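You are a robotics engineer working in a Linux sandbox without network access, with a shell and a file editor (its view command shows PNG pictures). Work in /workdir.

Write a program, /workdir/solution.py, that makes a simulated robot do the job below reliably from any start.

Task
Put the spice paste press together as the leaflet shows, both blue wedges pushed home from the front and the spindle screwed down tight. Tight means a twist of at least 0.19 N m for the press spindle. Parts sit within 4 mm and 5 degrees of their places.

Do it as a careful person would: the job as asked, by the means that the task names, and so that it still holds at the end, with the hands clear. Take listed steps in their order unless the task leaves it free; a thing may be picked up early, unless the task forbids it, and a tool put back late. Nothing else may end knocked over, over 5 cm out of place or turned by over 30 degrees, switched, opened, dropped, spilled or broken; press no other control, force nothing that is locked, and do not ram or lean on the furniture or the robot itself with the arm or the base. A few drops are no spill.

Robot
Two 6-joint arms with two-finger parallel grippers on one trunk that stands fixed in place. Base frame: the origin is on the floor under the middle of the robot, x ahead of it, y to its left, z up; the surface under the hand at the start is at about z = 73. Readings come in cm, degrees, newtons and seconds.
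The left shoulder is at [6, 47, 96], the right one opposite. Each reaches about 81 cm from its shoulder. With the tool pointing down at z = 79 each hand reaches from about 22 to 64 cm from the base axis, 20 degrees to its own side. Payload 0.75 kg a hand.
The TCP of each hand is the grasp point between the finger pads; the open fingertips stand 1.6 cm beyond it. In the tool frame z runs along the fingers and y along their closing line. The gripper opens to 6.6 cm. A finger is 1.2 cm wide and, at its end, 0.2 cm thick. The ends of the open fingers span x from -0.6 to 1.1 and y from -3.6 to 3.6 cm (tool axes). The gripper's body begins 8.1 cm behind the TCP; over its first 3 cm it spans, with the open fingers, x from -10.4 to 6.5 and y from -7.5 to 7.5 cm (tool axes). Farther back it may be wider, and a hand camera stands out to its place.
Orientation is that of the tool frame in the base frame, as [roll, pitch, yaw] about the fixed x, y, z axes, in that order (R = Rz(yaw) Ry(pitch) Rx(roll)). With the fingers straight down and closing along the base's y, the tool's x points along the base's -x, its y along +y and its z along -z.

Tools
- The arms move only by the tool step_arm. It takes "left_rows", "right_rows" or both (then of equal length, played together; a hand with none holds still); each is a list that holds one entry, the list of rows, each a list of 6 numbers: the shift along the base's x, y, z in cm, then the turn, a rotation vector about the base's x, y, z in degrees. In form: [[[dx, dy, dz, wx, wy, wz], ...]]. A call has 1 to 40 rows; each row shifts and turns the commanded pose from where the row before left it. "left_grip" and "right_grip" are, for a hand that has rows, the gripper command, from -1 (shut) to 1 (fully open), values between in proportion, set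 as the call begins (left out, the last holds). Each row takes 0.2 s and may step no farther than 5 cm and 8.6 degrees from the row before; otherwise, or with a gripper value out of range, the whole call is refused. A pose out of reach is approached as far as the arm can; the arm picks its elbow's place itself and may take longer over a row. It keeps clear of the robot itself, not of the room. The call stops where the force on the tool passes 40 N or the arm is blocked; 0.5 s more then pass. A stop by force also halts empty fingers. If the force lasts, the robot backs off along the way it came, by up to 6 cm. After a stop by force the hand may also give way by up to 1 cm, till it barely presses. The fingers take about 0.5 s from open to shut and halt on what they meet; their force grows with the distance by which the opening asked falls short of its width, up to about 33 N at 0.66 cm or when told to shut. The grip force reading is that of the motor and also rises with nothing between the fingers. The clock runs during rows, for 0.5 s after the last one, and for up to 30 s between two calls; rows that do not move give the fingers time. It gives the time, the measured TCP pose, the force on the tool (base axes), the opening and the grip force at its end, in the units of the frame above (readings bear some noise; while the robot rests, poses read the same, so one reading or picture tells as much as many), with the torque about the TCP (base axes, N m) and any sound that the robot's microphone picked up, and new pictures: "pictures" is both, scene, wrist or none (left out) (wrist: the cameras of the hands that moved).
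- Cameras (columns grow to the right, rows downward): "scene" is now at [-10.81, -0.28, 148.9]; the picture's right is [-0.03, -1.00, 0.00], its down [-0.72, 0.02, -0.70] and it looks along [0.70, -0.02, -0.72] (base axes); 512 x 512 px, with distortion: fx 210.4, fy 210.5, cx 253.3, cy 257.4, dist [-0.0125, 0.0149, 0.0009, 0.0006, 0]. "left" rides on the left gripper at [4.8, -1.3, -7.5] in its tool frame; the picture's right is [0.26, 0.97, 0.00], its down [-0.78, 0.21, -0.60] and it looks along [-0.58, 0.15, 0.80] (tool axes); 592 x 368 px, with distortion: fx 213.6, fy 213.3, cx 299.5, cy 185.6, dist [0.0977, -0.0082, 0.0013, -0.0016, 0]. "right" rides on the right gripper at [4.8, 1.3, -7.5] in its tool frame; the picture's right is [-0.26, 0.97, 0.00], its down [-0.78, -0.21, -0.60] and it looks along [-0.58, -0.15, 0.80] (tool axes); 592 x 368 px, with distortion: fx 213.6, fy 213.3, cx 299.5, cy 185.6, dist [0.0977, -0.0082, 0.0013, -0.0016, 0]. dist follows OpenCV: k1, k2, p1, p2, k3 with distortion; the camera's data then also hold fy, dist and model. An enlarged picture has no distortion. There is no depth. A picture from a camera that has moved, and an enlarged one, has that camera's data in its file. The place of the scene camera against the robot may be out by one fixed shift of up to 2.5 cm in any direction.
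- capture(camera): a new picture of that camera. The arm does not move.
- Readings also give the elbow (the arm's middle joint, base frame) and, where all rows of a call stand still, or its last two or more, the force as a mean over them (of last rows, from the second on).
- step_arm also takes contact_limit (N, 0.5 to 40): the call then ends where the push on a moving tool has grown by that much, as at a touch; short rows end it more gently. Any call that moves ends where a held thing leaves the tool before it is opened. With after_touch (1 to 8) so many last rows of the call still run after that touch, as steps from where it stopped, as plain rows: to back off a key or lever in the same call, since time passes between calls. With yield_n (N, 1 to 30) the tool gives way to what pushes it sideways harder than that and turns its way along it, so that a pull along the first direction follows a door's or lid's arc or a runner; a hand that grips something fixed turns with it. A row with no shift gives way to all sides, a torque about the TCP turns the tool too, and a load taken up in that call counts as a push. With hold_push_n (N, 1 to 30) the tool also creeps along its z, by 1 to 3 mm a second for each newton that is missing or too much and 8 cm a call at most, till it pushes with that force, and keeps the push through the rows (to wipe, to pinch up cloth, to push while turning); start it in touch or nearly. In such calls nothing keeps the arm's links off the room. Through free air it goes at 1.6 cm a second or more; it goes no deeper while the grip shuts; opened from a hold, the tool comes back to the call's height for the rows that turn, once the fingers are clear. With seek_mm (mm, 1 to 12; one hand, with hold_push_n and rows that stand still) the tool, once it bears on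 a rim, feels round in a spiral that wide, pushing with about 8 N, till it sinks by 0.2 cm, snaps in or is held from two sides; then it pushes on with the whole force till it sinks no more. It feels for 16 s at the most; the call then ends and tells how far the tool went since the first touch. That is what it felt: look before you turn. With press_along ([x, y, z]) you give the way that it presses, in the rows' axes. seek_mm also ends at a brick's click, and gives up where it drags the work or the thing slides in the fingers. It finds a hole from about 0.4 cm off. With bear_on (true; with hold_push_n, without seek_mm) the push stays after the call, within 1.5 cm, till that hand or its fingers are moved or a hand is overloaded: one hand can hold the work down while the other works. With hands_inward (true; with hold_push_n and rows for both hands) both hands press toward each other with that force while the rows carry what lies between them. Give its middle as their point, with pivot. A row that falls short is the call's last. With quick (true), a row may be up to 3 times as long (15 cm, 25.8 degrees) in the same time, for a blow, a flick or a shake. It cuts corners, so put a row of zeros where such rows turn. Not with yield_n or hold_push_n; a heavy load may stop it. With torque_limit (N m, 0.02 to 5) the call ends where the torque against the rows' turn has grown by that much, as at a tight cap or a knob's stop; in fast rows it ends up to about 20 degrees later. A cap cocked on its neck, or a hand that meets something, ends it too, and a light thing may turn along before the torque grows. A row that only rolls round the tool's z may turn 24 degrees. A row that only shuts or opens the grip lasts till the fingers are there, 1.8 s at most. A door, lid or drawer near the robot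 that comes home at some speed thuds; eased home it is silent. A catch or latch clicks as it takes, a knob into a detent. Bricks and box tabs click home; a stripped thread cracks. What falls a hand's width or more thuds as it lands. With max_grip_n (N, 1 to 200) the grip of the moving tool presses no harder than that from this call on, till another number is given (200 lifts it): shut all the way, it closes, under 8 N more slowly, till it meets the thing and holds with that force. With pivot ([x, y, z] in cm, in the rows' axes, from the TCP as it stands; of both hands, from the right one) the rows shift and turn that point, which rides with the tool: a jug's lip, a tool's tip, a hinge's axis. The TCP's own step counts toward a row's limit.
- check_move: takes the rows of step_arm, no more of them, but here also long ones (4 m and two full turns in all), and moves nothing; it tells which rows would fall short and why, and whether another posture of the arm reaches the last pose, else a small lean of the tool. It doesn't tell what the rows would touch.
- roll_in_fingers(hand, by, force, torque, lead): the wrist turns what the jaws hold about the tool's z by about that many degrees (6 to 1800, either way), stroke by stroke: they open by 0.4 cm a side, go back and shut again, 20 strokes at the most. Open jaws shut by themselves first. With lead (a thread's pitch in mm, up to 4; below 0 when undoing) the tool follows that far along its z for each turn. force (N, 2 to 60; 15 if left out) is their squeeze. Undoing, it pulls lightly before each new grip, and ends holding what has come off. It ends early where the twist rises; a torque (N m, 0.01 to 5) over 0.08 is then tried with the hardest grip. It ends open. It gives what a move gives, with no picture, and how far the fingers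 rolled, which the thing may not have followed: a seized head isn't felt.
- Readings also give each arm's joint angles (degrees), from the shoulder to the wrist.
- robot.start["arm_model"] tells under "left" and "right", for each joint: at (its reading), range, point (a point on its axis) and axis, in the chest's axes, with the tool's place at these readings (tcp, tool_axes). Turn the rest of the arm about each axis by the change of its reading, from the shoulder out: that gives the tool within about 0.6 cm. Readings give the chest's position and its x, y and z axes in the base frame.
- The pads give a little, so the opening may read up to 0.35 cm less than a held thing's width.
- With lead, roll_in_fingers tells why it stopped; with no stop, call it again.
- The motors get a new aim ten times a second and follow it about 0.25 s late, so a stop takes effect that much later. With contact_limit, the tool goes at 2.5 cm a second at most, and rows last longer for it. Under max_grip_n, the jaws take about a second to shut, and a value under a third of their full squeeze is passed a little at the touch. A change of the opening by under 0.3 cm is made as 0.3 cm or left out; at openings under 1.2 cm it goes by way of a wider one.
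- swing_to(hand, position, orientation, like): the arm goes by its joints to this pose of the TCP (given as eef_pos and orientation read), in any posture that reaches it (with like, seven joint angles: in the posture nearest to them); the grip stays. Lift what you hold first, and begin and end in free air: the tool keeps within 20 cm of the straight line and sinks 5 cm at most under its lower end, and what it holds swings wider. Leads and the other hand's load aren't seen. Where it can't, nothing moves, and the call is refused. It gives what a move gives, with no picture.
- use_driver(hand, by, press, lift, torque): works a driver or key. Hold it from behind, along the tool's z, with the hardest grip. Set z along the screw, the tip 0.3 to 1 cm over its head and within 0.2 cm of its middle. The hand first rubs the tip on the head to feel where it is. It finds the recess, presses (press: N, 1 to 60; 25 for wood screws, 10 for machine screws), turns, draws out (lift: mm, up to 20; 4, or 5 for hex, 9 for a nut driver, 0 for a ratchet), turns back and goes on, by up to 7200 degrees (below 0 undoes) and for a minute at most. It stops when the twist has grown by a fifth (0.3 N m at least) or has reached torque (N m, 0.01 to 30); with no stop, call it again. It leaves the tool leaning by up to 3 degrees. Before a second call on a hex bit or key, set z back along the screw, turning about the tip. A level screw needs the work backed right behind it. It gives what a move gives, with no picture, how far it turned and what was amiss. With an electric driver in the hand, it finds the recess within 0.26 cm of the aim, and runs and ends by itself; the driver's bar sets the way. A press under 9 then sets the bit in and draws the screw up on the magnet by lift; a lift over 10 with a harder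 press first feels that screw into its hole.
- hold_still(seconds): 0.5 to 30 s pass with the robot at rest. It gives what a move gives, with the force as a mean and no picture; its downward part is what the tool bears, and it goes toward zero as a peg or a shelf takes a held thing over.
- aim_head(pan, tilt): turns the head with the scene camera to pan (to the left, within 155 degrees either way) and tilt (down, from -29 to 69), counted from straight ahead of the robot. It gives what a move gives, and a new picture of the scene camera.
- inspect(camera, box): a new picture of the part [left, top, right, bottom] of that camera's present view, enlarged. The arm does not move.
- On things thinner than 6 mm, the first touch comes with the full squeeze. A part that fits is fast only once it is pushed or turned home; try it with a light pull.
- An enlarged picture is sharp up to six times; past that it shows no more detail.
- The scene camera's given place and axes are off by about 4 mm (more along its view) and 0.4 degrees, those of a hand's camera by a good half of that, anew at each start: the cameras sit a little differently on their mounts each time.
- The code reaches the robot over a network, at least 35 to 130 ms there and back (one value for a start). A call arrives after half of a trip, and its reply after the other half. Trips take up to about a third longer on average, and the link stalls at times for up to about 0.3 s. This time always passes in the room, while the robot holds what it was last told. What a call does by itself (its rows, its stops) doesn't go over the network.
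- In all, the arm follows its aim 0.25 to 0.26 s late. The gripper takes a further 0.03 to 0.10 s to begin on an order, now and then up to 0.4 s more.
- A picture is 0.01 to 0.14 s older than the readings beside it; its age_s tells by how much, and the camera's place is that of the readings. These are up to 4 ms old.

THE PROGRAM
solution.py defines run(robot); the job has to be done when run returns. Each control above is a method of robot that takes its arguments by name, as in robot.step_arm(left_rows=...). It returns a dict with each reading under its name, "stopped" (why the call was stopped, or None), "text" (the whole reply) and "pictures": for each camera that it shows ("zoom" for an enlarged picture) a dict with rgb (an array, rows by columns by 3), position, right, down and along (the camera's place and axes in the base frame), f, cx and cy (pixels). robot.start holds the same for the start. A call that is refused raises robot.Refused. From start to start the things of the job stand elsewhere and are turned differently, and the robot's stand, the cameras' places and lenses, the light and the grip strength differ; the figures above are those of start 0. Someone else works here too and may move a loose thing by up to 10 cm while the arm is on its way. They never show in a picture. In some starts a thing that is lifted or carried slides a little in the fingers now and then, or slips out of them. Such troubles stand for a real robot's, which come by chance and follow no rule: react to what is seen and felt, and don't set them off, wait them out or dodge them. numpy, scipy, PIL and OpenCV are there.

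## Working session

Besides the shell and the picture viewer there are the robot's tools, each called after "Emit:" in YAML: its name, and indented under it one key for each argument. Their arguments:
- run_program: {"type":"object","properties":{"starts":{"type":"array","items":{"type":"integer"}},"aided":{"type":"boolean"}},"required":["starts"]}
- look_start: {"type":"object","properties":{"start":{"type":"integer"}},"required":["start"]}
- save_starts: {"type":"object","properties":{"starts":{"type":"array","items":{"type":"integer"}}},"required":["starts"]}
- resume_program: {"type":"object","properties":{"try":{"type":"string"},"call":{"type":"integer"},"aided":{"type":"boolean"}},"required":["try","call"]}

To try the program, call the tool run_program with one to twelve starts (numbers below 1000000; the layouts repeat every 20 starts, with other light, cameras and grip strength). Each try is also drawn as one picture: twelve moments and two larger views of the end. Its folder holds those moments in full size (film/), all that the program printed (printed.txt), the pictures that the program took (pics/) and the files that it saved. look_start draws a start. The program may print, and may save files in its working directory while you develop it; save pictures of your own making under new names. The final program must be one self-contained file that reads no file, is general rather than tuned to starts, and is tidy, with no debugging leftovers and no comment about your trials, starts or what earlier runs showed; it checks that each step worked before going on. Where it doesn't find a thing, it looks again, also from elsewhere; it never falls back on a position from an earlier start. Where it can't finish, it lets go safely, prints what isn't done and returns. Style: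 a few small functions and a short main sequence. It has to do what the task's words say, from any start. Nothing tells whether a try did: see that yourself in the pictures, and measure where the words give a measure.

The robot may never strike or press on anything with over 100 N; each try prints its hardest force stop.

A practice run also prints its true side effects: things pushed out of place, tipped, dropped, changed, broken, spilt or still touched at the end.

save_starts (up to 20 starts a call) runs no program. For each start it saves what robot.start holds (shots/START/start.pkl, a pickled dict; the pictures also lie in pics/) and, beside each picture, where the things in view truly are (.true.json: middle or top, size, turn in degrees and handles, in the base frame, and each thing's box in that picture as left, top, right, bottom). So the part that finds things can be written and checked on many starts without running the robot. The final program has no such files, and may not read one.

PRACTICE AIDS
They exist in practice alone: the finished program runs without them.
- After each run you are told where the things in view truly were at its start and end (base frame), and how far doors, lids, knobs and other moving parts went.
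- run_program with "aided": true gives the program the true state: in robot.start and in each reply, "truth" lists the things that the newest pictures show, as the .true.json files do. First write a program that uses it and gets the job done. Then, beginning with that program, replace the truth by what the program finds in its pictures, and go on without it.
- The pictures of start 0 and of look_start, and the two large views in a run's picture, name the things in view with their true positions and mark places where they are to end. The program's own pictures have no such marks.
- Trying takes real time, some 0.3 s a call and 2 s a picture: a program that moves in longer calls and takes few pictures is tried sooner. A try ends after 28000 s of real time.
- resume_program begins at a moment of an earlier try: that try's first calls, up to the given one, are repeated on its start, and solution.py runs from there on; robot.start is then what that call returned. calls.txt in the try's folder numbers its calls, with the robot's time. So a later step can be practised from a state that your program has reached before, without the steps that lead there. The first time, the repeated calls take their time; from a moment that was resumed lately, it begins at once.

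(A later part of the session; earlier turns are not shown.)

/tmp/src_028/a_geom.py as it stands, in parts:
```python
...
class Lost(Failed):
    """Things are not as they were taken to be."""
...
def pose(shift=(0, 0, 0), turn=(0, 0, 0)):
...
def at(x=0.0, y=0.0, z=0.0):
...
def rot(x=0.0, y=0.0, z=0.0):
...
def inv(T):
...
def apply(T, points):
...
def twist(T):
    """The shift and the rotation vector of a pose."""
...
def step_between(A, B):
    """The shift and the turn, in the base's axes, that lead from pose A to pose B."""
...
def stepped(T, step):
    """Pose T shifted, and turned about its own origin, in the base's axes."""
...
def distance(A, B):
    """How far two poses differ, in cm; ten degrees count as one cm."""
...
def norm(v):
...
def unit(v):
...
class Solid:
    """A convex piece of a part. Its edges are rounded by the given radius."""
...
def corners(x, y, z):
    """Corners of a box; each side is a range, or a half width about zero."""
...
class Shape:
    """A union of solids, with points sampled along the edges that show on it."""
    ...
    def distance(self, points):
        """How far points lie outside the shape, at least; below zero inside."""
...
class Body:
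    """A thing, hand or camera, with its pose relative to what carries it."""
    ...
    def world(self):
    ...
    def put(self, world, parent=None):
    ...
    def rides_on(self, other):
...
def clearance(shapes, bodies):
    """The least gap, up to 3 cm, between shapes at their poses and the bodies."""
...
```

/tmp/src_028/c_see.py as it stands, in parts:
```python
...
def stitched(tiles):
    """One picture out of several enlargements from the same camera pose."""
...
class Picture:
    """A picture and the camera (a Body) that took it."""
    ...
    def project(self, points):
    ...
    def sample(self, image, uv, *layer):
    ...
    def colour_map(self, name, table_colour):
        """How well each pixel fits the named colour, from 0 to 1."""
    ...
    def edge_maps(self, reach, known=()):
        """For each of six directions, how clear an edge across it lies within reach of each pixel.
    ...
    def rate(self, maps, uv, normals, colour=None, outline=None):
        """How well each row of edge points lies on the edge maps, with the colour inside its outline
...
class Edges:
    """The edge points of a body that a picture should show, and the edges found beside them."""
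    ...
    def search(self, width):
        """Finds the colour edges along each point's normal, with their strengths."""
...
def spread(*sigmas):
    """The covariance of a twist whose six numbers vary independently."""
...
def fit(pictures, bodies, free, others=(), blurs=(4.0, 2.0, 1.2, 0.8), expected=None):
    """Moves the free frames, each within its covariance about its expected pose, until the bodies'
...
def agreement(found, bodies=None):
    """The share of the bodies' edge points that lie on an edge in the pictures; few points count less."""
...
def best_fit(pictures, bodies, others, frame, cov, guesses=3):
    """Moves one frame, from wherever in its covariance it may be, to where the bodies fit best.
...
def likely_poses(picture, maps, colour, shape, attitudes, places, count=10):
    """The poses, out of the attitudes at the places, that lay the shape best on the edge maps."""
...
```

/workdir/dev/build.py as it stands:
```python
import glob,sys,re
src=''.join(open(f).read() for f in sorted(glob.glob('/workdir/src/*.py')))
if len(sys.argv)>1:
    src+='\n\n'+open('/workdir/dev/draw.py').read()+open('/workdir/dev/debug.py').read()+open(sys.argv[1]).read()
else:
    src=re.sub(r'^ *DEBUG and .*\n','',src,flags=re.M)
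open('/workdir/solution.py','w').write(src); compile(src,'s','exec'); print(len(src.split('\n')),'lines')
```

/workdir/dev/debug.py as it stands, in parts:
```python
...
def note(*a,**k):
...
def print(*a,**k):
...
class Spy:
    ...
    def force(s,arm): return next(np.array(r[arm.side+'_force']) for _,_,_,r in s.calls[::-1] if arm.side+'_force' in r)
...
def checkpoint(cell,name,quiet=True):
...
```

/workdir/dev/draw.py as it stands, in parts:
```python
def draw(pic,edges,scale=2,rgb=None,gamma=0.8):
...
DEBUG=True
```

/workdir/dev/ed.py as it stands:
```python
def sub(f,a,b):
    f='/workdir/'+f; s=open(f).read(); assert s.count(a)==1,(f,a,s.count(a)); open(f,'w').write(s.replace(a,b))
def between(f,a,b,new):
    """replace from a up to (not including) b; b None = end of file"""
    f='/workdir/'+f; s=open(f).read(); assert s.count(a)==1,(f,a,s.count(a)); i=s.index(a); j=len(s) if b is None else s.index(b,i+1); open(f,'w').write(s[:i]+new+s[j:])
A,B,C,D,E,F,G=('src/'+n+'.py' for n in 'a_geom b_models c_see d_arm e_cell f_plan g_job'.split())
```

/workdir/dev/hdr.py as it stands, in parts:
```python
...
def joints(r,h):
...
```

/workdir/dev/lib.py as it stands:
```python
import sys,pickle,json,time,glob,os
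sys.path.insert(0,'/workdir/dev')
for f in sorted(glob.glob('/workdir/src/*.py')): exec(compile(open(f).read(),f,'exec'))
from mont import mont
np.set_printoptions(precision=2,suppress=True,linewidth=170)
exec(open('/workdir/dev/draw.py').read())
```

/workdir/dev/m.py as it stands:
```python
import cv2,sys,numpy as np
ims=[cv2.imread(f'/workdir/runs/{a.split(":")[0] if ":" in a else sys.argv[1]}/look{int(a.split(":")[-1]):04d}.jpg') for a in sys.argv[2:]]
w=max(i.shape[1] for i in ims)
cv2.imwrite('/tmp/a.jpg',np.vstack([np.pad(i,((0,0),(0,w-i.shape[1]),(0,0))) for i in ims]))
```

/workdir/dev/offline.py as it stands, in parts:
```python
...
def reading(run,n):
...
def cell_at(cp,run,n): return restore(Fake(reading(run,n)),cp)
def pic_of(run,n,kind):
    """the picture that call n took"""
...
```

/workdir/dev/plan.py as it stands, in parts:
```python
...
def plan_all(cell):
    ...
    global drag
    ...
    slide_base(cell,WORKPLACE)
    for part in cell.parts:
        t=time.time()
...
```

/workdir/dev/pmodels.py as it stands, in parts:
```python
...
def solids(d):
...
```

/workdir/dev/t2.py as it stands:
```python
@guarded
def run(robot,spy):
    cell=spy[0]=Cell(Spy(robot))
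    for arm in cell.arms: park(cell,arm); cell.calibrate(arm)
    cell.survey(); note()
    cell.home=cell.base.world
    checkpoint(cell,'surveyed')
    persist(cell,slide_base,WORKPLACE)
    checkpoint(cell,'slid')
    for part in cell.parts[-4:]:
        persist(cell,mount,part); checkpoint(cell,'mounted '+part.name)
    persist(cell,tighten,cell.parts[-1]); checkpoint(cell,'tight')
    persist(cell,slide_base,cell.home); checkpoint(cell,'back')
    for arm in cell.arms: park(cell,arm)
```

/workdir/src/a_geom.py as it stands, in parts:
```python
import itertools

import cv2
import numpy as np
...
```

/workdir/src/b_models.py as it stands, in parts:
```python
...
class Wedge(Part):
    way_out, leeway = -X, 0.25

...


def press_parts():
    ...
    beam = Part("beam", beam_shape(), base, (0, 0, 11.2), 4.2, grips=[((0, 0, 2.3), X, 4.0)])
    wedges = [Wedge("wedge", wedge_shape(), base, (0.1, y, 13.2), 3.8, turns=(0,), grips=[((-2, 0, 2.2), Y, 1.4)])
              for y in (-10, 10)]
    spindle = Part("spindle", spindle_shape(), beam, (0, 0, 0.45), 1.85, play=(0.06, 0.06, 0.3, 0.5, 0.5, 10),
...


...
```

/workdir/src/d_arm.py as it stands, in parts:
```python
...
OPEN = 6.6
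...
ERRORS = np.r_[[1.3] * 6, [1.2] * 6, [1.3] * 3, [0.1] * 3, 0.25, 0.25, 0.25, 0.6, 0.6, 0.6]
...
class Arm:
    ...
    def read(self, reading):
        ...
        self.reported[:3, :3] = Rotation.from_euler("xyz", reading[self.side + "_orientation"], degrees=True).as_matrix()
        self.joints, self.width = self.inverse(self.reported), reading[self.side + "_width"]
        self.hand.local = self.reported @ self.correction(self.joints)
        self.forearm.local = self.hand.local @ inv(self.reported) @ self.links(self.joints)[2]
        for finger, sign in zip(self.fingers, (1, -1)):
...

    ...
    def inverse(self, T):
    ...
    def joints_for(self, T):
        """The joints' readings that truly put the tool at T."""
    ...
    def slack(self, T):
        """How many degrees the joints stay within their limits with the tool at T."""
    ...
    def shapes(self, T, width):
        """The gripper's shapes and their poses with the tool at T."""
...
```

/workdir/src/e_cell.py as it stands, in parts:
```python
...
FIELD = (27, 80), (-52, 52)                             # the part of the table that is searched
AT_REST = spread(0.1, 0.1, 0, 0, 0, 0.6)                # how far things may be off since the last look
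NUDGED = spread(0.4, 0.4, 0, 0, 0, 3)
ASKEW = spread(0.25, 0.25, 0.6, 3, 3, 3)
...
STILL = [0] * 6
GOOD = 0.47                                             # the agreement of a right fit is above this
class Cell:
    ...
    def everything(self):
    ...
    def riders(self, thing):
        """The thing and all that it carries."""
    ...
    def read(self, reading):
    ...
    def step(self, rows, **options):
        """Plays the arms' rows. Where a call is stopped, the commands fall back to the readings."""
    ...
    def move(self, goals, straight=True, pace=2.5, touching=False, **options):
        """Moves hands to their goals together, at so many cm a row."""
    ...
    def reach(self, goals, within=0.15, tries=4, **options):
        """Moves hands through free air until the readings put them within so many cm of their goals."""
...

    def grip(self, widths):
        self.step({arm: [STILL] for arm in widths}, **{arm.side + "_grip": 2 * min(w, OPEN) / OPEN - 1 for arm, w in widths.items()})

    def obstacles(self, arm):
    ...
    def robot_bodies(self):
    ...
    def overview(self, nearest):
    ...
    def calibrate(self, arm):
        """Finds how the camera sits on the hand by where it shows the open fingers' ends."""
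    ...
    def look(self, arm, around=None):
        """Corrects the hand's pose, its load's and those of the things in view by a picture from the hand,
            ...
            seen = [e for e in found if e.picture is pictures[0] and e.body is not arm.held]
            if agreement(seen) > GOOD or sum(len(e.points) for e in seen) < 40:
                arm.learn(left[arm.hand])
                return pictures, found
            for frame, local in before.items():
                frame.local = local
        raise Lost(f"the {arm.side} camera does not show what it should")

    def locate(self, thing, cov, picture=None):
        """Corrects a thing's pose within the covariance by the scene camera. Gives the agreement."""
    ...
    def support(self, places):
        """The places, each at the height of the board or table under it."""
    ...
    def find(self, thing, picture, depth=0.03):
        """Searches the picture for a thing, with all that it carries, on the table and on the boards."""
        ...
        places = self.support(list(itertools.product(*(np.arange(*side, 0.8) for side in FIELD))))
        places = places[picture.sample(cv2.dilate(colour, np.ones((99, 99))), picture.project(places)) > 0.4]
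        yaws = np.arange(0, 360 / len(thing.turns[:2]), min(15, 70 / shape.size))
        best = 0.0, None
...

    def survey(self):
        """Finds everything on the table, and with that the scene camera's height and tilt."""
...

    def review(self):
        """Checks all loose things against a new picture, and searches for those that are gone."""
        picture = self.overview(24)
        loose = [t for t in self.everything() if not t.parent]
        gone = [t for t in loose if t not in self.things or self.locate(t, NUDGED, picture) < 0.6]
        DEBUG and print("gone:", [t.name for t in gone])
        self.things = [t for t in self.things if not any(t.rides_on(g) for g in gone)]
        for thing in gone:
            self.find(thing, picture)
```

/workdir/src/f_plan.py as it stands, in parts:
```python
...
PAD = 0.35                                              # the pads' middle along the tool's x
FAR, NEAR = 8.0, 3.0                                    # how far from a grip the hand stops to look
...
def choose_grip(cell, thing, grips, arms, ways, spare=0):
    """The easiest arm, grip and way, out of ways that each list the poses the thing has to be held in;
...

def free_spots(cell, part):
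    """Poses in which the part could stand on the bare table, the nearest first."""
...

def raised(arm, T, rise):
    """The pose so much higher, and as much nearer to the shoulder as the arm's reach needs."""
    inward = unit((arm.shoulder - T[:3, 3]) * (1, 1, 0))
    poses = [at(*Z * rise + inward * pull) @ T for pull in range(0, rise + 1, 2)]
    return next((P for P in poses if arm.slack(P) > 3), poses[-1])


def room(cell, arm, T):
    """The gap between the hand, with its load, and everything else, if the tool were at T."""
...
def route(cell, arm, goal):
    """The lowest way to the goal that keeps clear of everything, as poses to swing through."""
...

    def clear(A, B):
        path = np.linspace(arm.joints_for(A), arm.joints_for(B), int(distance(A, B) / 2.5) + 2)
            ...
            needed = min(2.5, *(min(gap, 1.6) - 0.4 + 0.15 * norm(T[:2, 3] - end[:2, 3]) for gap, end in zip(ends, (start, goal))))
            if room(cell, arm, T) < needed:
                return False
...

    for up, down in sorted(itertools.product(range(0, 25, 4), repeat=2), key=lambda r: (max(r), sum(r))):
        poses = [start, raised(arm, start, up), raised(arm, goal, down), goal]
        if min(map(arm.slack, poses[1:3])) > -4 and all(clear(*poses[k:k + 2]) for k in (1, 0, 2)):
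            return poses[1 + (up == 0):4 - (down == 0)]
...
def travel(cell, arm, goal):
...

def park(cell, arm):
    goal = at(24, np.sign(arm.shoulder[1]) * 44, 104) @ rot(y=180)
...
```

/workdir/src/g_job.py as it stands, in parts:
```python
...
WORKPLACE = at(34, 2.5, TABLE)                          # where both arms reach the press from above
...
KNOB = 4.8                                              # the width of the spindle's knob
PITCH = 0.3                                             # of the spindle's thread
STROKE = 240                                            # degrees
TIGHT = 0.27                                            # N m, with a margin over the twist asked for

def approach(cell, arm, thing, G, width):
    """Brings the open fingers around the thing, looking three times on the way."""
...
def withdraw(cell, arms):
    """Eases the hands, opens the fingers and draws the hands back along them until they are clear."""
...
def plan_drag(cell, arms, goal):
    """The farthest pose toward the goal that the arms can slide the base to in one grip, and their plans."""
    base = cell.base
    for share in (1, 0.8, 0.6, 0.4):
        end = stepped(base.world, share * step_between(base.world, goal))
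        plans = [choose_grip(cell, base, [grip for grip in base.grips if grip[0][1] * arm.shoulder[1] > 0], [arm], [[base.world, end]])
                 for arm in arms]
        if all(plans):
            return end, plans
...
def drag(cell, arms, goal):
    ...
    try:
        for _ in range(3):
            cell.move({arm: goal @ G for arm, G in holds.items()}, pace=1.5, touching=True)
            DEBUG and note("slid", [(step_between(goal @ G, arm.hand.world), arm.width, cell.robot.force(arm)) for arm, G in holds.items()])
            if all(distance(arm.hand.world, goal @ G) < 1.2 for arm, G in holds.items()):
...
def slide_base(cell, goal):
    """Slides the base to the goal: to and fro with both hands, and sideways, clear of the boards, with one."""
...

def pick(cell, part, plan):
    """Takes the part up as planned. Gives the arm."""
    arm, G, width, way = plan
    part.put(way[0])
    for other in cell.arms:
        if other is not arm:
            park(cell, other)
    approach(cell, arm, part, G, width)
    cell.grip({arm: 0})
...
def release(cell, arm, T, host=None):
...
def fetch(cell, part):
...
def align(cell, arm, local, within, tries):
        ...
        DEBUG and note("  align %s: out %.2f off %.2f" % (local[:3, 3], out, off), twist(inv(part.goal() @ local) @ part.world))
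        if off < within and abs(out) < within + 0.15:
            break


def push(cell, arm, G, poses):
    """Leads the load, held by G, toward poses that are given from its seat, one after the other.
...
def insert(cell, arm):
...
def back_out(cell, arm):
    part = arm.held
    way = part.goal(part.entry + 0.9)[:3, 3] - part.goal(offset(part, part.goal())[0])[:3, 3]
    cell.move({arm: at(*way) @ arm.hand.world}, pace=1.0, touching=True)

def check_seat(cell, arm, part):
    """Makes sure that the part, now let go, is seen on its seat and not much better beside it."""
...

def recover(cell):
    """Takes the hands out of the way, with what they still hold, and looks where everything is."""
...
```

```bash
cd /workdir; python3 dev/calls.py 033_start9 478 493 | cut -c1-200; python3 dev/m.py 033_start9 477 494; cat > /tmp/a.py <<'EOF'
import re,glob,numpy as np
rows=[]
for f in sorted(glob.glob('/workdir/runs/0[23][38]_start*/log.txt')):
    for l in open(f):
        m=re.search(r'look@(\d+) (\w) \[([\d.]+)/(\d+).* d\[([^\]]*)\] s\[([^\]]*)\]',l)
        if m and float(m[3])>0.47:
            d=np.array(m[5].split(),float); s=np.array(m[6].split(),float)
            rows.append((np.linalg.norm(d[:3])/s[0],np.linalg.norm(d[3:])/s[1],np.linalg.norm(d[:3]),f.split('/')[-2],m[1],m[3],m[4]))
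print(len(rows))
for r in sorted(rows)[::-1][:22]: print('%.1f %.1f %.2f'%r[:3],*r[3:],end=' | ')
EOF
python3 /tmp/a.py
```

```text
478 step_ l 4 [-0.17  0.08  0.83 -0.56 -0.19 -1.07] {} -> [34.19  2.13 89.12] [ 177.9    2.3 -127.6] F [ 5.7 -8.5  1.1] w 6.6 
479 step_ l 1 [0 0 0 0 0 0] {'left_grip': -1.0} -> [34.17  2.14 89.12] [ 177.9    2.4 -127.7] F [ 6.1 -7.8  0.8] w 4.31 
480 step_ l 40 [   0.29   -0.09   -0.95    5.72    0.93 -119.52] {'torque_limit': 0.27} -> [34.01  2.3  89.09] [174.8  -0.3 141.2] F [-0.1 -0.8  2.8] w 0.0 stopped in row 31 (left hand): the held thin
481 step_ l 5 [ 0.    0.    0.    0.05  0.07 -1.  ] {} -> [34.    2.31 89.1 ] [174.9  -0.5 140.4] F [-0.8  2.8  0. ] w 0.0 
482 step_ l 5 [ 0.    0.    0.    0.05  0.07 -1.  ] {} -> [33.99  2.32 89.08] [174.9  -0.6 139.8] F [ 3.4 -4.9  6. ] w 0.0 
483 step_ l 5 [ 0.    0.    0.    0.05  0.07 -1.  ] {} -> [33.98  2.34 89.06] [174.9  -0.7 138.5] F [ 3.3 -5.7  5.5] w 0.0 
484 step_ l 5 [ 0.    0.    0.    0.05  0.07 -1.  ] {} -> [33.99  2.35 89.06] [174.9  -0.8 137.5] F [0.2 1.3 2.8] w 0.0 
485 step_ l 7 [-0.22 -0.78 -2.87 -3.19 -2.96 -5.94] {} -> [34.02  1.71 88.46] [175.5   4.7 132.3] F [-6.5 11.4 20.9] w 0.0 
486 step_ l 1 [0 0 0 0 0 0] {'left_grip': -0.61} -> [33.62  1.35 88.31] [175.6   5.  131.7] F [-6.2  7.2 18.7] w 1.32 
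487 step_ l 5 [-0.54 -1.23  1.7  -5.7  -4.47 -6.03] {} -> [33.8   0.94 88.08] [175.3  10.2 127.6] F [-2.1  9.8  8.2] w 1.41 
488 step_ l 5 [-1.05  0.84  6.06 -0.09 -0.22  0.05] {} -> [32.3   1.36 92.46] [175.1   9.2 125.3] F [-0.3  1.2 -5.9] w 1.3 
489 step_ l 5 [ 0.55  0.41  0.8  -0.31 -0.37  2.18] {} -> [32.56  1.45 93.24] [174.8   9.8 126.8] F [-1.1  0.8 -5.7] w 1.3 
490 step_ l 1 [0 0 0 0 0 0] {'left_grip': 0.45} -> [32.55  1.44 93.29] [174.8   9.8 126.8] F [ 2.  -3.6  0.7] w 4.8 
491 step_ l 3 [-0.32 -0.21  3.61  0.33  0.16 -0.14] {} -> [32.55  1.22 96.92] [174.6   9.6 127.2] F [-0.2  0.6 -5.2] w 4.8 
492 step_ l 16 [ -2.29  16.07  -5.29 -35.41  -4.48 -23.52] {} -> [30.12 17.09 93.32] [-179.9   42.7   99.6] F [ 7.5 -5.9 -1.6] w 4.8 
493 step_ l 7 [-0.26 -1.09 -9.41 -2.84  3.17 -1.67] {} -> [30.06 16.02 84.88] [-176.7   45.9  100.4] F [ 0.6 -1.8  4.4] w 4.8 
1928
9.6 3.0 2.98 033_start9 494 0.52 674 | 7.7 8.0 1.07 033_start13 243 0.59 521 | 7.5 2.1 1.27 033_start9 519 0.65 637 | 6.7 0.4 1.33 033_start9 534 0.66 852 | 5.6 3.6 1.07 033_start9 498 0.71 644 | 4.7 0.9 0.47 033_start9 300 0.70 1079 | 3.8 2.2 0.64 028_start5 585 0.74 39 | 3.6 2.6 0.91 033_start9 514 0.67 934 | 2.8 0.8 0.36 028_start2 1379 0.64 183 | 2.5 4.2 0.20 028_start2 839 0.73 200 | 2.4 0.4 0.74 033_start9 39 0.75 787 | 2.3 0.6 0.28 033_start9 293 0.73 907 | 2.3 1.3 0.38 033_start9 270 0.71 732 | 2.3 1.3 0.63 028_start5 579 0.74 35 | 2.3 1.3 0.39 033_start9 503 0.68 514 | 2.2 1.3 0.20 033_start10 89 0.56 126 | 2.1 0.9 0.60 028_start2 1365 0.78 223 | 2.1 0.4 0.15 028_start5 709 0.72 323 | 2.1 5.0 0.38 033_start11 26 0.76 958 | 2.0 0.9 0.12 028_start1 332 0.80 470 | 1.9 0.9 0.19 028_start5 702 0.70 286 | 1.9 1.6 0.25 028_start3 632 0.65 136 | 
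```

View /tmp/a.jpg

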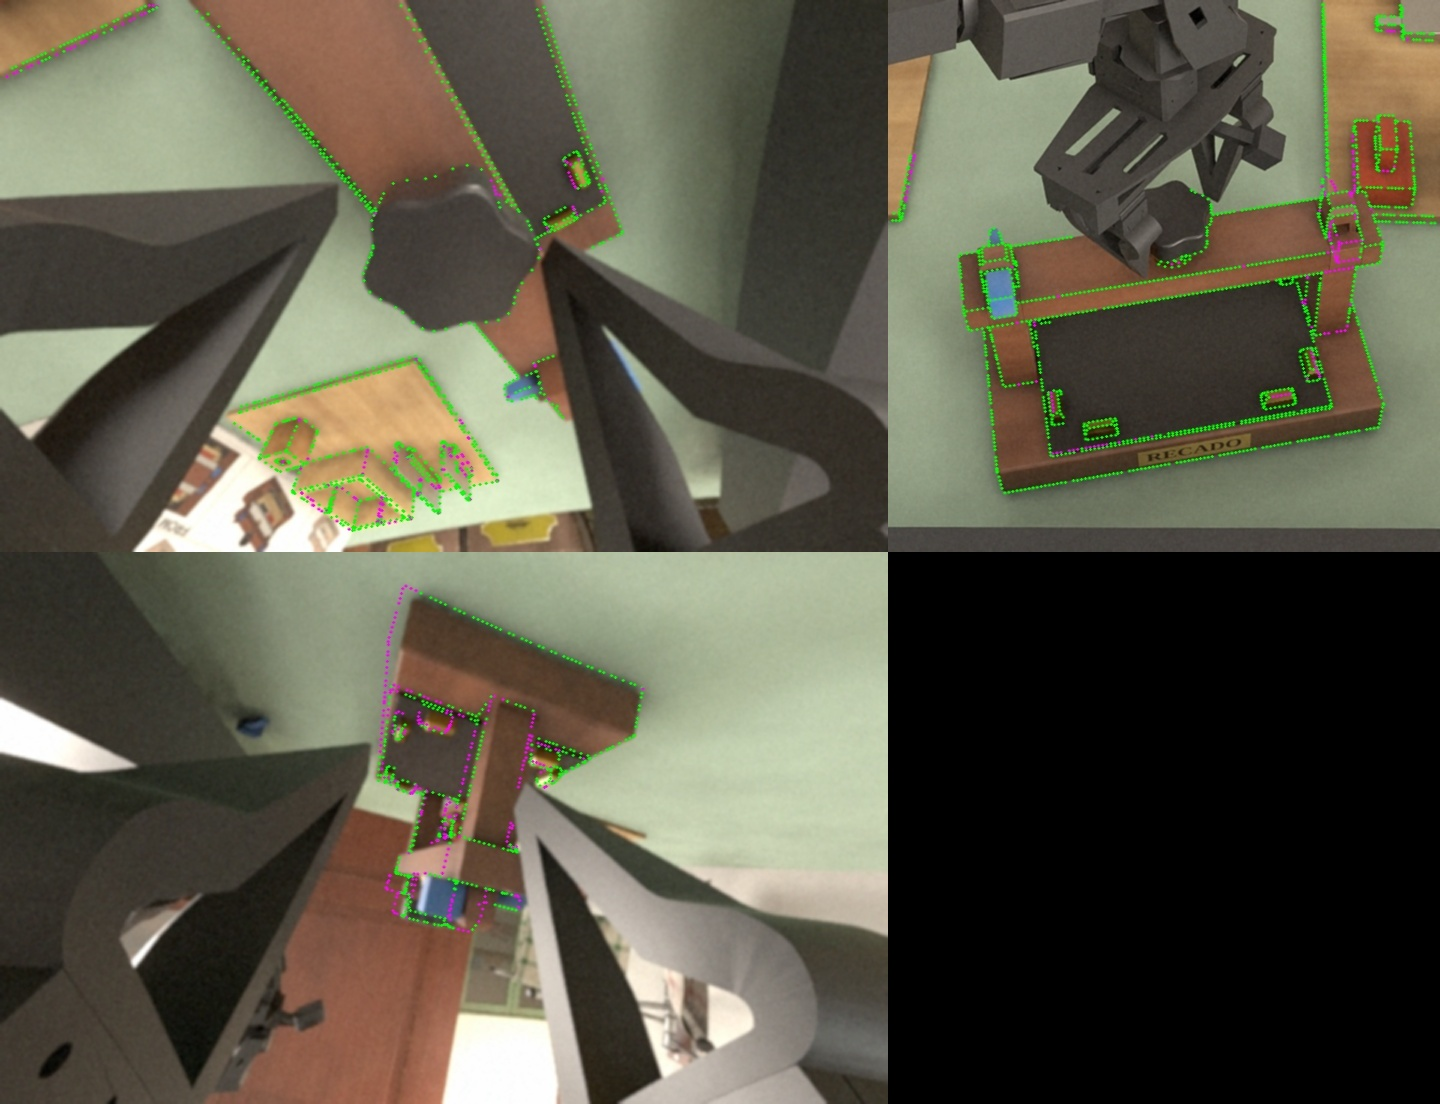

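```bash
cd /workdir; cat >> dev/offline.py <<'EOF'
def overview_at(cell,run,n):
    """the stitched picture of the inspect calls that end at or before call n"""
    calls=[l.split() for l in open(f'/workdir/runs/{run}/calls.txt')]
    ks=[int(c[0]) for c in calls if c[3]=='inspect' and int(c[0])<=n]; last=[ks[-1]]
    while last[0]-1 in ks: last.insert(0,last[0]-1)
    return Picture(stitched([pic_of(run,k,'zoom') for k in last]),cell.head)
def show(pic,found,scale=1,name='/tmp/a.jpg',crop=None):
    im=draw(pic,found,scale)[:,:,::-1]
    cv2.imwrite(name,im if crop is None else im[crop[1]:crop[3],crop[0]:crop[2]])
EOF
tail -12 runs/033_start13/log.txt | cut -c1-150
cat > /tmp/a.py <<'EOF'
exec(open('/workdir/dev/offline.py').read())
run='033_start13'
cell=cell_at(f'runs/{run}/cp0244.pkl',run,255)
pic=overview_at(cell,run,255); print(pic.extent)
print(twist(cell.base.world),[ (p.name,p.parent and p.parent.name) for p in cell.parts])
for t in cell.everything():
    if not t.parent:
        T=t.local; print(t.name,round(cell.locate(t,NUDGED,pic),2),step_between(T,t.local))
found,_=fit([pic],cell.things,{cell.base:AT_REST},cell.robot_bodies(),(0.8,))
show(pic,found,0.9)
EOF
python3 /tmp/a.py 2>&1 | cut -c1-200
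```

```text
  File "solution.py", line 1506, in run
    try: main(robot,spy)
         ~~~~^^^^^^^^^^^
  File "solution.py", line 1521, in run
    persist(cell,mount,part); checkpoint(cell,'mounted '+part.name)
    ~~~~~~~^^^^^^^^^^^^^^^^^
  File "solution.py", line 1421, in persist
    raise Failed("it went wrong again and again")
<run_path>.Failed: it went wrong again and again

EXC Failed('it went wrong again and again')
real time 760 {'step_arm': 425, 'capture': 31, 'aim_head': 1, 'inspect': 71}
[1907  819]
[36.84  1.71 73.    0.   -0.   12.05] [('mould frame', None), ('long divider', None), ('short divider', None), ('red block', None), ('red block', None), ('black block', None), ('black block', None), (
base 0.2 [-0.88 -1.54 -0.   -0.    0.    0.71]
board 0.7 [ 0.   -0.   -0.    0.    0.   -0.01]
board 0.77 [-0.   -0.   -0.   -0.    0.    0.01]
mould frame 0.7 [ 0.    0.    0.    0.   -0.   -0.02]
long divider 0.72 [ 0.    0.    0.    0.   -0.   -0.02]
short divider 0.68 [ 0.   -0.01  0.    0.   -0.   -0.  ]
red block 0.73 [ 0.   -0.   -0.   -0.   -0.   -0.04]
red block 0.74 [ 0. -0. -0.  0. -0. -0.]
black block 0.7 [ 0. -0. -0. -0. -0. -0.]
black block 0.73 [ 0.   -0.   -0.   -0.   -0.   -0.02]
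pressure plate 0.63 [ 0.01  0.   -0.   -0.    0.   -0.02]
wedge 0.73 [ 0.    0.    0.    0.   -0.    0.06]
spindle 0.71 [-0.   -0.01 -0.   -0.    0.   -0.17]
```

View /tmp/a.jpg

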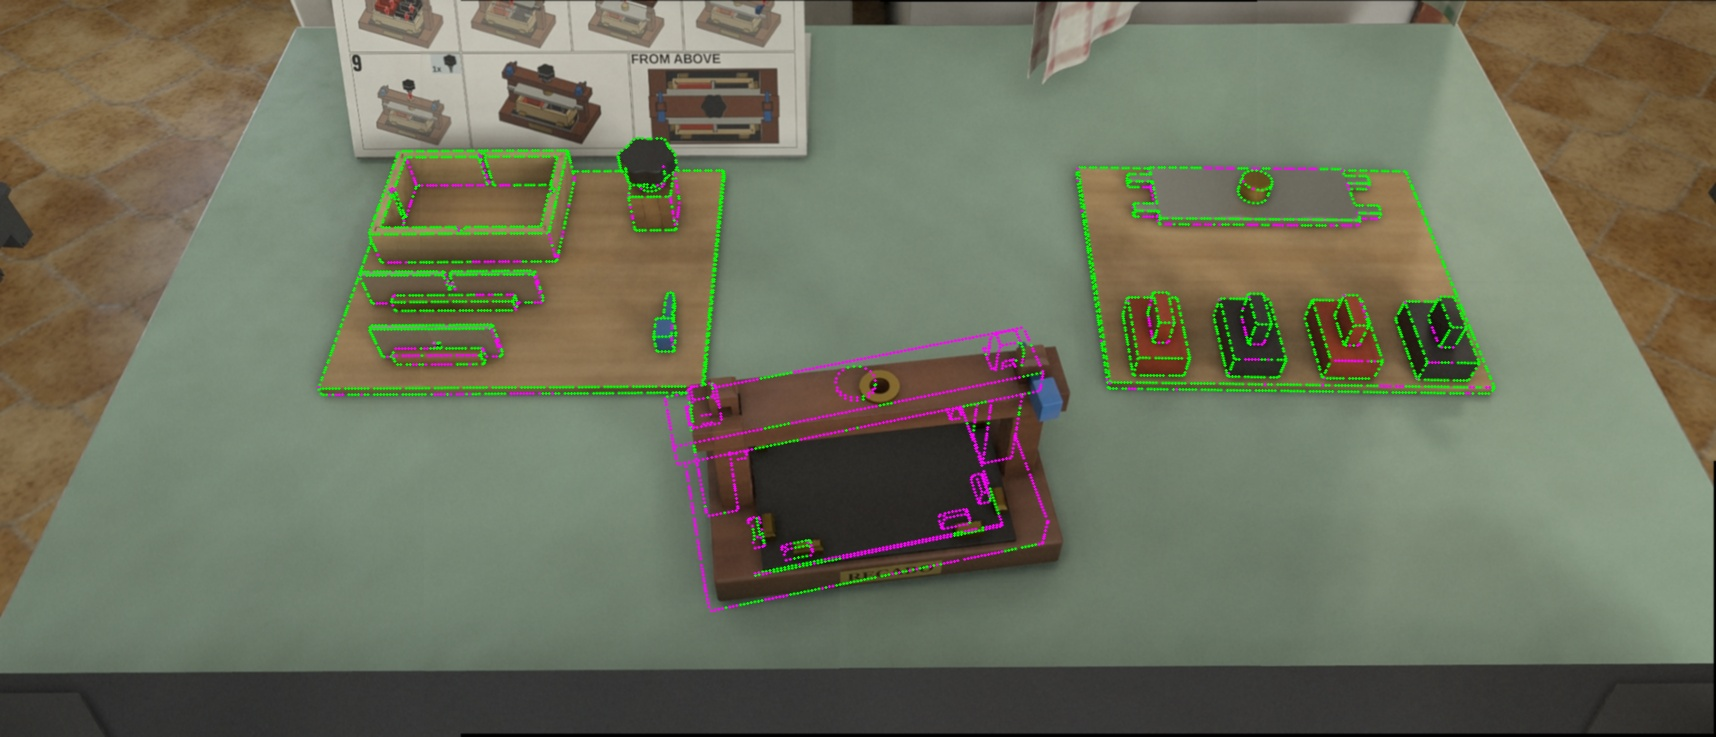

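```bash
cd /workdir; cat > /tmp/a.py <<'EOF'
exec(open('/workdir/dev/offline.py').read())
run='033_start13'
cell=cell_at(f'runs/{run}/cp0244.pkl',run,255)
pic=overview_at(cell,run,255)
thing=cell.base; w=cell.parts[-3]
cell.things=[t for t in cell.things if not t.rides_on(thing) and t is not w]
others=cell.things
shape = Shape([Solid(apply(inv(thing.world) @ t.world, s.corners), s.colour, s.radius) for t in cell.riders(thing) for s in t.shape.solids])
colour = pic.colour_map(shape.solids[0].colour, cell.table_colour)
maps = pic.edge_maps(5, [Edges(pic, t, others, 2) for t in others])
places = cell.support(list(itertools.product(*(np.arange(*side, 0.8) for side in FIELD))))
places = places[pic.sample(cv2.dilate(colour, np.ones((99, 99))), pic.project(places)) > 0.4]
print(len(places))
yaws = np.arange(0, 360 / len(thing.turns[:2]), min(15, 70 / shape.size))
for T in likely_poses(pic, maps, colour, shape, [rot(z=a) for a in yaws], places):
    foot = Body("foot", local=at(*T[:3, 3])); trial = Body(thing.name, shape, inv(foot.local) @ T, foot)
    found, _ = fit([pic], [trial], {foot: spread(1, 1, 0.03, 0, 0, 8)}, others + cell.robot_bodies(), (6, 3, 1.5, 0.8))
    print(twist(T),twist(trial.world),round(agreement(found),2),round(pic.rate(maps, found[0].uv, found[0].normal, colour, found[0].bounds),2),round(pic.rate(maps, found[0].uv, found[0].normal),2),round(clearance([(shape, trial.world)], others),2))
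cv2.imwrite('/tmp/a.jpg',cv2.resize((colour*255).astype(np.uint8),None,fx=0.4,fy=0.4))
EOF
python3 /tmp/a.py 2>&1 | cut -c1-200; grep -E "^base" runs/033_start13/log.txt | cut -c1-60
```

```text
2208
[33.4  -1.6  73.    0.    0.    8.75] [33.76 -1.39 73.01  0.    0.    7.76] 0.26 0.26 0.3 3.0
[37.4  -0.8  73.    0.    0.    8.75] [36.9  -1.03 73.05  0.    0.    6.57] 0.29 0.26 0.28 2.75
[33.4 -1.6 73.   0.   0.  17.5] [34.33 -1.29 72.99 -0.    0.   14.98] 0.26 0.29 0.32 3.0
[32.6  -1.6  73.    0.    0.   13.12] [33.38 -1.52 72.96  0.   -0.   10.88] 0.19 0.24 0.26 3.0
[75.   17.6  73.    0.    0.   13.12] [75.61 17.53 73.02 -0.   -0.   13.88] 0.26 0.16 0.26 -1.14
[37.4 -0.8 73.   0.   0.  17.5] [36.56 -0.89 72.99  0.    0.   15.02] 0.23 0.27 0.3 3.0
[33.4 -1.6 73.   0.   0.   0. ] [34.37 -1.4  73.03 -0.    0.    0.57] 0.27 0.27 0.33 3.0
[32.6  -0.8  73.    0.    0.   26.25] [33.22 -0.99 72.98  0.   -0.   23.53] 0.15 0.19 0.21 3.0
[29.4  -2.4  73.    0.    0.    4.37] [29.37 -1.97 72.99  0.    0.    0.46] 0.14 0.11 0.14 3.0
[33.4  -2.4  73.    0.    0.    4.37] [33.98 -1.51 73.02  0.    0.    5.05] 0.25 0.24 0.29 3.0
base 1.22 board 1.58 board 1.55 mould 1.38 spind 1.26 beam 1
base 0.0 Looking again: the base was not found
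base 0.0 Looking again: the base was not found
base 0.0 Looking again: the base was not found
base 0.0 Looking again: the base was not found
```

```bash
cd /workdir; cat > /tmp/e.py <<'EOF'
exec(open('/workdir/dev/ed.py').read())
# --- search area
sub(E,'''        places = places[picture.sample(cv2.dilate(colour, np.ones((99, 99))), picture.project(places)) > 0.4]
''','''        to_colour = cv2.distanceTransform(np.uint8(colour < 0.4), cv2.DIST_L2, 3) * 85 / picture.focus[0]
        places = places[picture.sample(to_colour, picture.project(places)) < 2.5 + shape.size / 2]
''')
# --- gate
sub(E,'''            if agreement(seen) > GOOD or sum(len(e.points) for e in seen) < 40:
''','''            likely = norm(step_between(before[arm.hand], arm.hand.local)[:3]) < 4.5 * np.sqrt(np.trace(cov[:3, :3]) / 3)
            if likely and (agreement(seen) > GOOD or sum(len(e.points) for e in seen) < 40):
''')
sub(E,'''                frame.local = local
        raise Lost(f"the {arm.side} camera''','''                frame.local = local
        arm.cov = np.diag(ERRORS ** 2) * 0.1 + 0.9 * arm.cov
        raise Lost(f"the {arm.side} camera''')
# --- torque
sub(D,'''        self.joints, self.width = self.inverse(self.reported), reading[self.side + "_width"]
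''','''        self.joints, self.width = self.inverse(self.reported), reading[self.side + "_width"]
        self.torque = -self.reported[:3, 2] @ reading[self.side + "_wrist_torque"]
''')
sub(E,'''    def grip(self, widths):
        self.step({arm: [STILL] for arm in widths}, **{arm.side + "_grip": 2 * min(w, OPEN) / OPEN - 1 for arm, w in widths.items()})
''','''    def roll(self, arm, angle, pace, **options):
        """Turns a hand about its own axis, by its last joint alone, at so many degrees a row."""
        count = int(np.ceil(abs(angle) / pace))
        row = [0, 0, 0, *arm.command[:3, 2] * angle / count]
        arm.command = arm.command @ rot(z=angle)
        self.step({arm: [row] * count + [STILL] * 3}, **options)

    def grip(self, widths):
        orders = {arm.side + "_grip": 2 * min(width, OPEN) / OPEN - 1 for arm, width in widths.items()}
        try:
            self.step({arm: [STILL] for arm in widths}, **orders)
        except Lost:                                    # a stop halts the fingers; the hands have given way by now
            self.step({arm: [STILL] for arm in widths}, **orders)
''')
# --- review
between(E,'''    def review(self):''',None,'''    def review(self):
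        """Checks all things against a new picture, and searches for those that are not where they were."""
        picture, bodies = self.overview(24), self.robot_bodies()

        def shows(thing):
            edges = Edges(picture, thing, self.things + bodies)
            edges.search(3)
            return len(edges.points) < 40 or agreement([edges]) > GOOD - 0.1

        for thing in self.things:
            if not thing.parent:
                self.locate(thing, NUDGED, picture)
        for thing in (self.base, *self.parts):
            held = any(arm.held is thing for arm in self.arms)
            if not held and not (thing in self.things and shows(thing)):
                DEBUG and print("gone:", thing.name)
                thing.put(thing.world)
                self.things = [t for t in self.things if not t.rides_on(thing)]
                self.find(thing, picture)
''')
# --- routes
between(F,'''def raised(''','''def room(''','''def raised(arm, T, rise):
    """The pose so much higher, partly back along the fingers, and as much nearer to the shoulder as the reach needs."""
    up, inward = Z - 0.5 * T[:3, 2] * (1, 1, 0), unit((arm.shoulder - T[:3, 3]) * (1, 1, 0))
    poses = [at(*up * rise + inward * pull) @ T for pull in range(0, rise + 1, 2)]
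    return next((P for P in poses if arm.slack(P) > 3), poses[-1])


''')
sub(F,'def clear(A, B):','def clear(A, B, share):')
sub(F,'if room(cell, arm, T) < needed:','if room(cell, arm, T) < min(needed, share * needed):')
sub(F,'''    for up, down in sorted(itertools.product(range(0, 25, 4), repeat=2), key=lambda r: (max(r), sum(r))):
''','''    rises = sorted(itertools.product(range(0, 25, 4), repeat=2), key=lambda r: (max(r), sum(r)))
    for share, (up, down) in itertools.product((1, 0.5), rises):
''')
sub(F,'all(clear(*poses[k:k + 2]) for k in (1, 0, 2))','all(clear(*poses[k:k + 2], share) for k in (1, 0, 2))')
sub(F,'''def free_spots(''','''def grip_from_above(arms, T, yaws, roll=0):
    """The arm that reaches the pose best, and the turn of its hand there, out of the yaws, that is nearest to the roll."""
    options = [(arm, min((rot(z=yaw) @ rot(y=180) for yaw in yaws), key=lambda G: abs(arm.joints_for(T @ G)[5] - roll)))
               for arm in arms]
    return max(options, key=lambda o: min(o[0].slack(T @ o[1] @ at(z=-back)) for back in (0, FAR)))


def free_spots(''')
# --- dragging
sub(G,'''    for share in (1, 0.8, 0.6, 0.4):
        end = stepped(base.world, share * step_between(base.world, goal))
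        plans = [choose_grip(cell, base, [grip for grip in base.grips if grip[0][1] * arm.shoulder[1] > 0], [arm], [[base.world, end]])
                 for arm in arms]
''','''    way = step_between(base.world, goal)

    def plan(arm, end):
        """A grip on the post at the arm's side; one that closes along the way is the firmer."""
        grips = [grip for grip in base.grips if grip[0][1] * arm.shoulder[1] > 0]
        firm = [grip for grip in grips if abs(grip[1] @ unit(way[:3])) > 0.7]
        return choose_grip(cell, base, firm, [arm], [[base.world, end]]) or choose_grip(cell, base, grips, [arm], [[base.world, end]])

    for share in (1, 0.8, 0.6, 0.4):
        end = stepped(base.world, share * way)
        plans = [plan(arm, end) for arm in arms]
''')
sub(G,'''        for _ in range(3):
            cell.move({arm: goal @ G for arm, G in holds.items()}, pace=1.5, touching=True)
''','''        for _ in range(4):
            if any(abs(arm.width + 0.1 - width) > 0.5 for arm, _, width, _ in plans):
                raise Lost("the fingers do not hold the base")
            with suppress(Lost):
                cell.move({arm: goal @ G for arm, G in holds.items()}, pace=1.2, touching=True)
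''')
sub(A,'import itertools\n','import itertools\nfrom contextlib import suppress\n')
sub(G,'''def pick(cell, part, plan):
    """Takes the part up as planned. Gives the arm."""
    arm, G, width, way = plan
    part.put(way[0])
    for other in cell.arms:
        if other is not arm:
            park(cell, other)
''','''def pick(cell, part, plan):
    """Takes the part up as planned. Gives the arm."""
    arm, G, width, way = plan
    part.put(way[0])
    make_room(cell, arm)
''')
between(F,'def park(',None,'''def make_room(cell, working=None):
    """Parks the arms, except the working one, beside the table's front corners."""
    for arm in cell.arms:
        goal = at(24, np.sign(arm.shoulder[1]) * 44, 104) @ rot(y=180)
        if arm is not working and distance(arm.hand.world, goal) > 5:
            travel(cell, arm, goal)
''')
sub(G,'''    for arm in cell.arms:
        park(cell, arm)
    cell.review()''','''    make_room(cell)
    cell.review()''')
sub(B,'way_out, leeway = -X, 0.25','way_out, leeway = -X, 0.95')
sub(G,'''        if off < within and abs(out) < within + 0.15:
            break
''','''        if off < within and abs(out) < within + 0.15:
            break
    if max(off, abs(out)) > 1.5:
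        raise Lost(f"the {part.name} cannot be brought to its place")
''')
sub(G,'part.goal(part.entry + 0.9)[:3, 3]','part.goal(part.entry + 0.5 + part.leeway)[:3, 3]')
between(G,'def check_seat(','def recover(','''def pinch_home(cell, wedge):
    """Closes the fingers on the wedge's head and the back of its post, which drives it home. Gives the arm."""
    between = at(-1.1, 0, 2.9)
    arm, G = grip_from_above(cell.arms, wedge.goal() @ between, (90, -90))
    make_room(cell, arm)
    approach(cell, arm, cell.base, wedge.seat @ between @ G @ at(x=-PAD), OPEN)
    cell.grip({arm: 0})
    width = arm.width
    DEBUG and print("pinch", width, end=" ")
    withdraw(cell, [arm])
    if abs(width - WEDGED) > 0.2:
        raise Lost("the wedge is not home")
    return arm


def check_seat(cell, arm, part):
    """Makes sure that the part, now let go, is seen on its seat."""
    pictures, found = cell.look(arm, part.goal()[:3, 3])
    seated, local = agreement(found, [part]), part.local
    DEBUG and note("  seat %.2f" % seated)
    if seated < GOOD:
        free = best_fit(pictures, [part], cell.things + cell.robot_bodies(), part, ASKEW)
        DEBUG and print("  seat %.2f free %.2f" % (seated, free), twist(inv(part.goal()) @ part.world))
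        if free < GOOD or distance(part.world, part.goal()) > 0.35:
            part.put(part.world)
            raise Lost(f"the {part.name} is not on its seat")
        part.local = local


def mount(cell, part):
    """Brings the part to its seat, going on from wherever an earlier attempt has left it."""
    arm = next((arm for arm in cell.arms if arm.held is part), None)
    if not arm and distance(cell.base.world, WORKPLACE) > 4:
        slide_base(cell, WORKPLACE)
    if part.parent is not part.host:
        arm = arm or fetch(cell, part)
        DEBUG and checkpoint(cell, "picked " + part.name)
        insert(cell, arm)
        release(cell, arm, part.goal(), part.host)
    if isinstance(part, Wedge):
        arm = pinch_home(cell, part)
    if arm:
        check_seat(cell, arm, part)


def tighten(cell, spindle):
    """Screws the spindle down, stroke by stroke, until it resists with more than the twist asked for."""
    def hold(arms):
        arm, G = grip_from_above(arms, spindle.goal() @ at(z=5.3), np.add(spindle.turns, 90), -STROKE / 2)
        return arm, at(z=5.3) @ G

    def probe():
        for k in range(30):
            cell.roll(arm, 1.5, 1.5)
            note("   probe %.1f %.2f %.2f" % (arm.joints[5] - start[5], arm.torque, arm.width), cell.robot.force(arm), arm.hand.world[:3, 3])
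            if k >= 4 and arm.torque < 0.15 and arm.width < width + 0.1:
                return False
            if arm.torque > 0.6 or abs(arm.width - width) > 0.3:
                break
        return True

    arm, G = hold(cell.arms)
    make_room(cell, arm)
    approach(cell, arm, spindle, G, KNOB)
    tight = False
    for stroke in range(12):
        cell.grip({arm: 0})
        start, width = arm.joints, arm.width
        while arm.joints[5] - start[5] < STROKE - 20 and not tight:
            try:
                cell.roll(arm, min(60, STROKE - arm.joints[5] + start[5]), 5, torque_limit=0.2)
                note("  turned %.1f %.2f %.2f" % (arm.joints[5] - start[5], arm.torque, arm.width), cell.robot.force(arm), arm.hand.world[:3, 3])
            except Lost as stop:
                note("  stop %.1f %.2f %.2f" % (arm.joints[5] - start[5], arm.torque, arm.width), stop)
                tight = probe()
                print("stop", stroke, round(arm.joints[5] - start[5]), tight, end=" ")
        turned = arm.joints[5] - start[5]
        spindle.seat = spindle.local = spindle.local @ pose(-Z * PITCH * turned / 360, -Z * turned)
        cell.grip({arm: OPEN})
        cell.look(arm, spindle.world[:3, 3])
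        DEBUG and note("stroke", stroke, width, round(turned), twist(spindle.seat), twist(spindle.local))
        if tight:
            break
        cell.roll(arm, -turned, 8)
        cell.look(arm)
        cell.reach({arm: spindle.world @ hold([arm])[1]}, within=0.15)
    withdraw(cell, [arm])


''')
sub(G,'TIGHT = 0.27','WEDGED = 3.55                                           # the fingers\' opening around a wedge that is home, and its post\nTIGHT = 0.27')
EOF
python3 /tmp/e.py
cat > dev/t1.py <<'EOF'
@guarded
def run(robot,spy):
    cell=spy[0]=Cell(Spy(robot))
    make_room(cell)
    for arm in cell.arms: cell.calibrate(arm)
    cell.survey(); note()
    cell.home=cell.base.world
    checkpoint(cell,'surveyed')
    for part in cell.parts:
        persist(cell,mount,part); checkpoint(cell,'mounted '+part.name)
    persist(cell,tighten,cell.parts[-1]); checkpoint(cell,'tight')
    persist(cell,slide_base,cell.home); checkpoint(cell,'back')
    make_room(cell)
EOF
sed 's/in cell.parts:/in cell.parts[-4:]:/' dev/t1.py > dev/t2.py; cat dev/lib.py; python3 dev/build.py dev/t2.py
cat > /tmp/a.py <<'EOF'
exec(open('/workdir/dev/offline.py').read())
run='033_start13'
cell=cell_at(f'runs/{run}/cp0244.pkl',run,255)
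pic=overview_at(cell,run,255)
w=cell.parts[-3]; cell.arms[1].held=None; w.put(w.goal(),w.host)
cell.overview=lambda n:pic
t=time.time(); cell.review(); print(time.time()-t, twist(cell.base.world),w.parent)
for w in cell.parts[-3:-1]:
    arm,G=grip_from_above(cell.arms,w.goal()@at(-1.1,0,2.9),(90,-90)); T=w.goal()@at(-1.1,0,2.9)@G@at(x=-PAD); print(arm.side,arm.joints_for(T),clearance(arm.shapes(T,OPEN),cell.things))
run='033_start8'
cell=cell_at(f'runs/{run}/cp0386.pkl',run,386)
goal,plans=plan_drag(cell,cell.arms,cell.home)
for arm,G,w,_ in plans: print([twist(T) for T in route(cell,arm,cell.base.world@G@at(z=-FAR))])
EOF
python3 /tmp/a.py | cut -c1-220
```

```text
import sys,pickle,json,time,glob,os
sys.path.insert(0,'/workdir/dev')
for f in sorted(glob.glob('/workdir/src/*.py')): exec(compile(open(f).read(),f,'exec'))
from mont import mont
np.set_printoptions(precision=2,suppress=True,linewidth=170)
exec(open('/workdir/dev/draw.py').read())
1599 lines
gone: base
base 1.14 gone: wedge
wedge 1.19 20.65398359298706 [35.62 -1.15 73.   -0.   -0.    7.29] None
right [ 49.62  26.26  83.84   2.08  70.97 -43.76] 1.0121254650354348
left [-56.5   30.61  79.02   4.86  71.83  26.35] 1.0582422263725089
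grip base left at [0.   9.7  6.88] x [ 0.    0.87 -0.5 ] z [ 0.   -0.5  -0.87] q [-42.  27. 113. -50.  27.  90.] [-27.  59.  49. -29.  61.  76.] cost 1.12
grip base right at [ 0.   -9.72  6.91] x [ 0.   -0.79 -0.61] z [ 0.    0.61 -0.79] q [ 40.  32. 105.  67.  33. -98.] [ 26.  61.  47.  44.  59. -74.] cost 1.46
[array([ 34.33,  16.24,  90.8 , 106.43, 113.56, -28.52]), array([ 34.39,  15.25,  86.8 , 106.43, 113.56, -28.52])]
[array([  36.22,  -12.98,   86.26, -109.49,  102.62,   37.17])]
```

```bash
cd /workdir; cat > /tmp/e.py <<'EOF'
exec(open('/workdir/dev/ed.py').read())
sub(B,'''3.8, turns=(0,), grips=[((-2, 0, 2.2), Y, 1.4)])
              for y in (-10, 10)]''','''3.8, play=(0.4, 0.06, 0.03, 0.5, 0.3, 1.5),
                    turns=(0,), grips=[((-2, 0, 2.2), Y, 1.4)]) for y in (-10, 10)]''')
sub(E,'''            held = any(arm.held is thing for arm in self.arms)
''','''            held = any(arm.held is thing for arm in self.arms)
            if thing.parent and not held and not shows(thing):
                self.locate(thing, spread(*thing.play), picture)
''')
sub(G,'''    DEBUG and note("  seat %.2f" % seated)''','''    DEBUG and note("  seat %.2f" % seated, twist(inv(part.goal()) @ part.world))''')
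EOF
python3 /tmp/e.py; python3 dev/build.py dev/t2.py
```

```text
1601 lines
```

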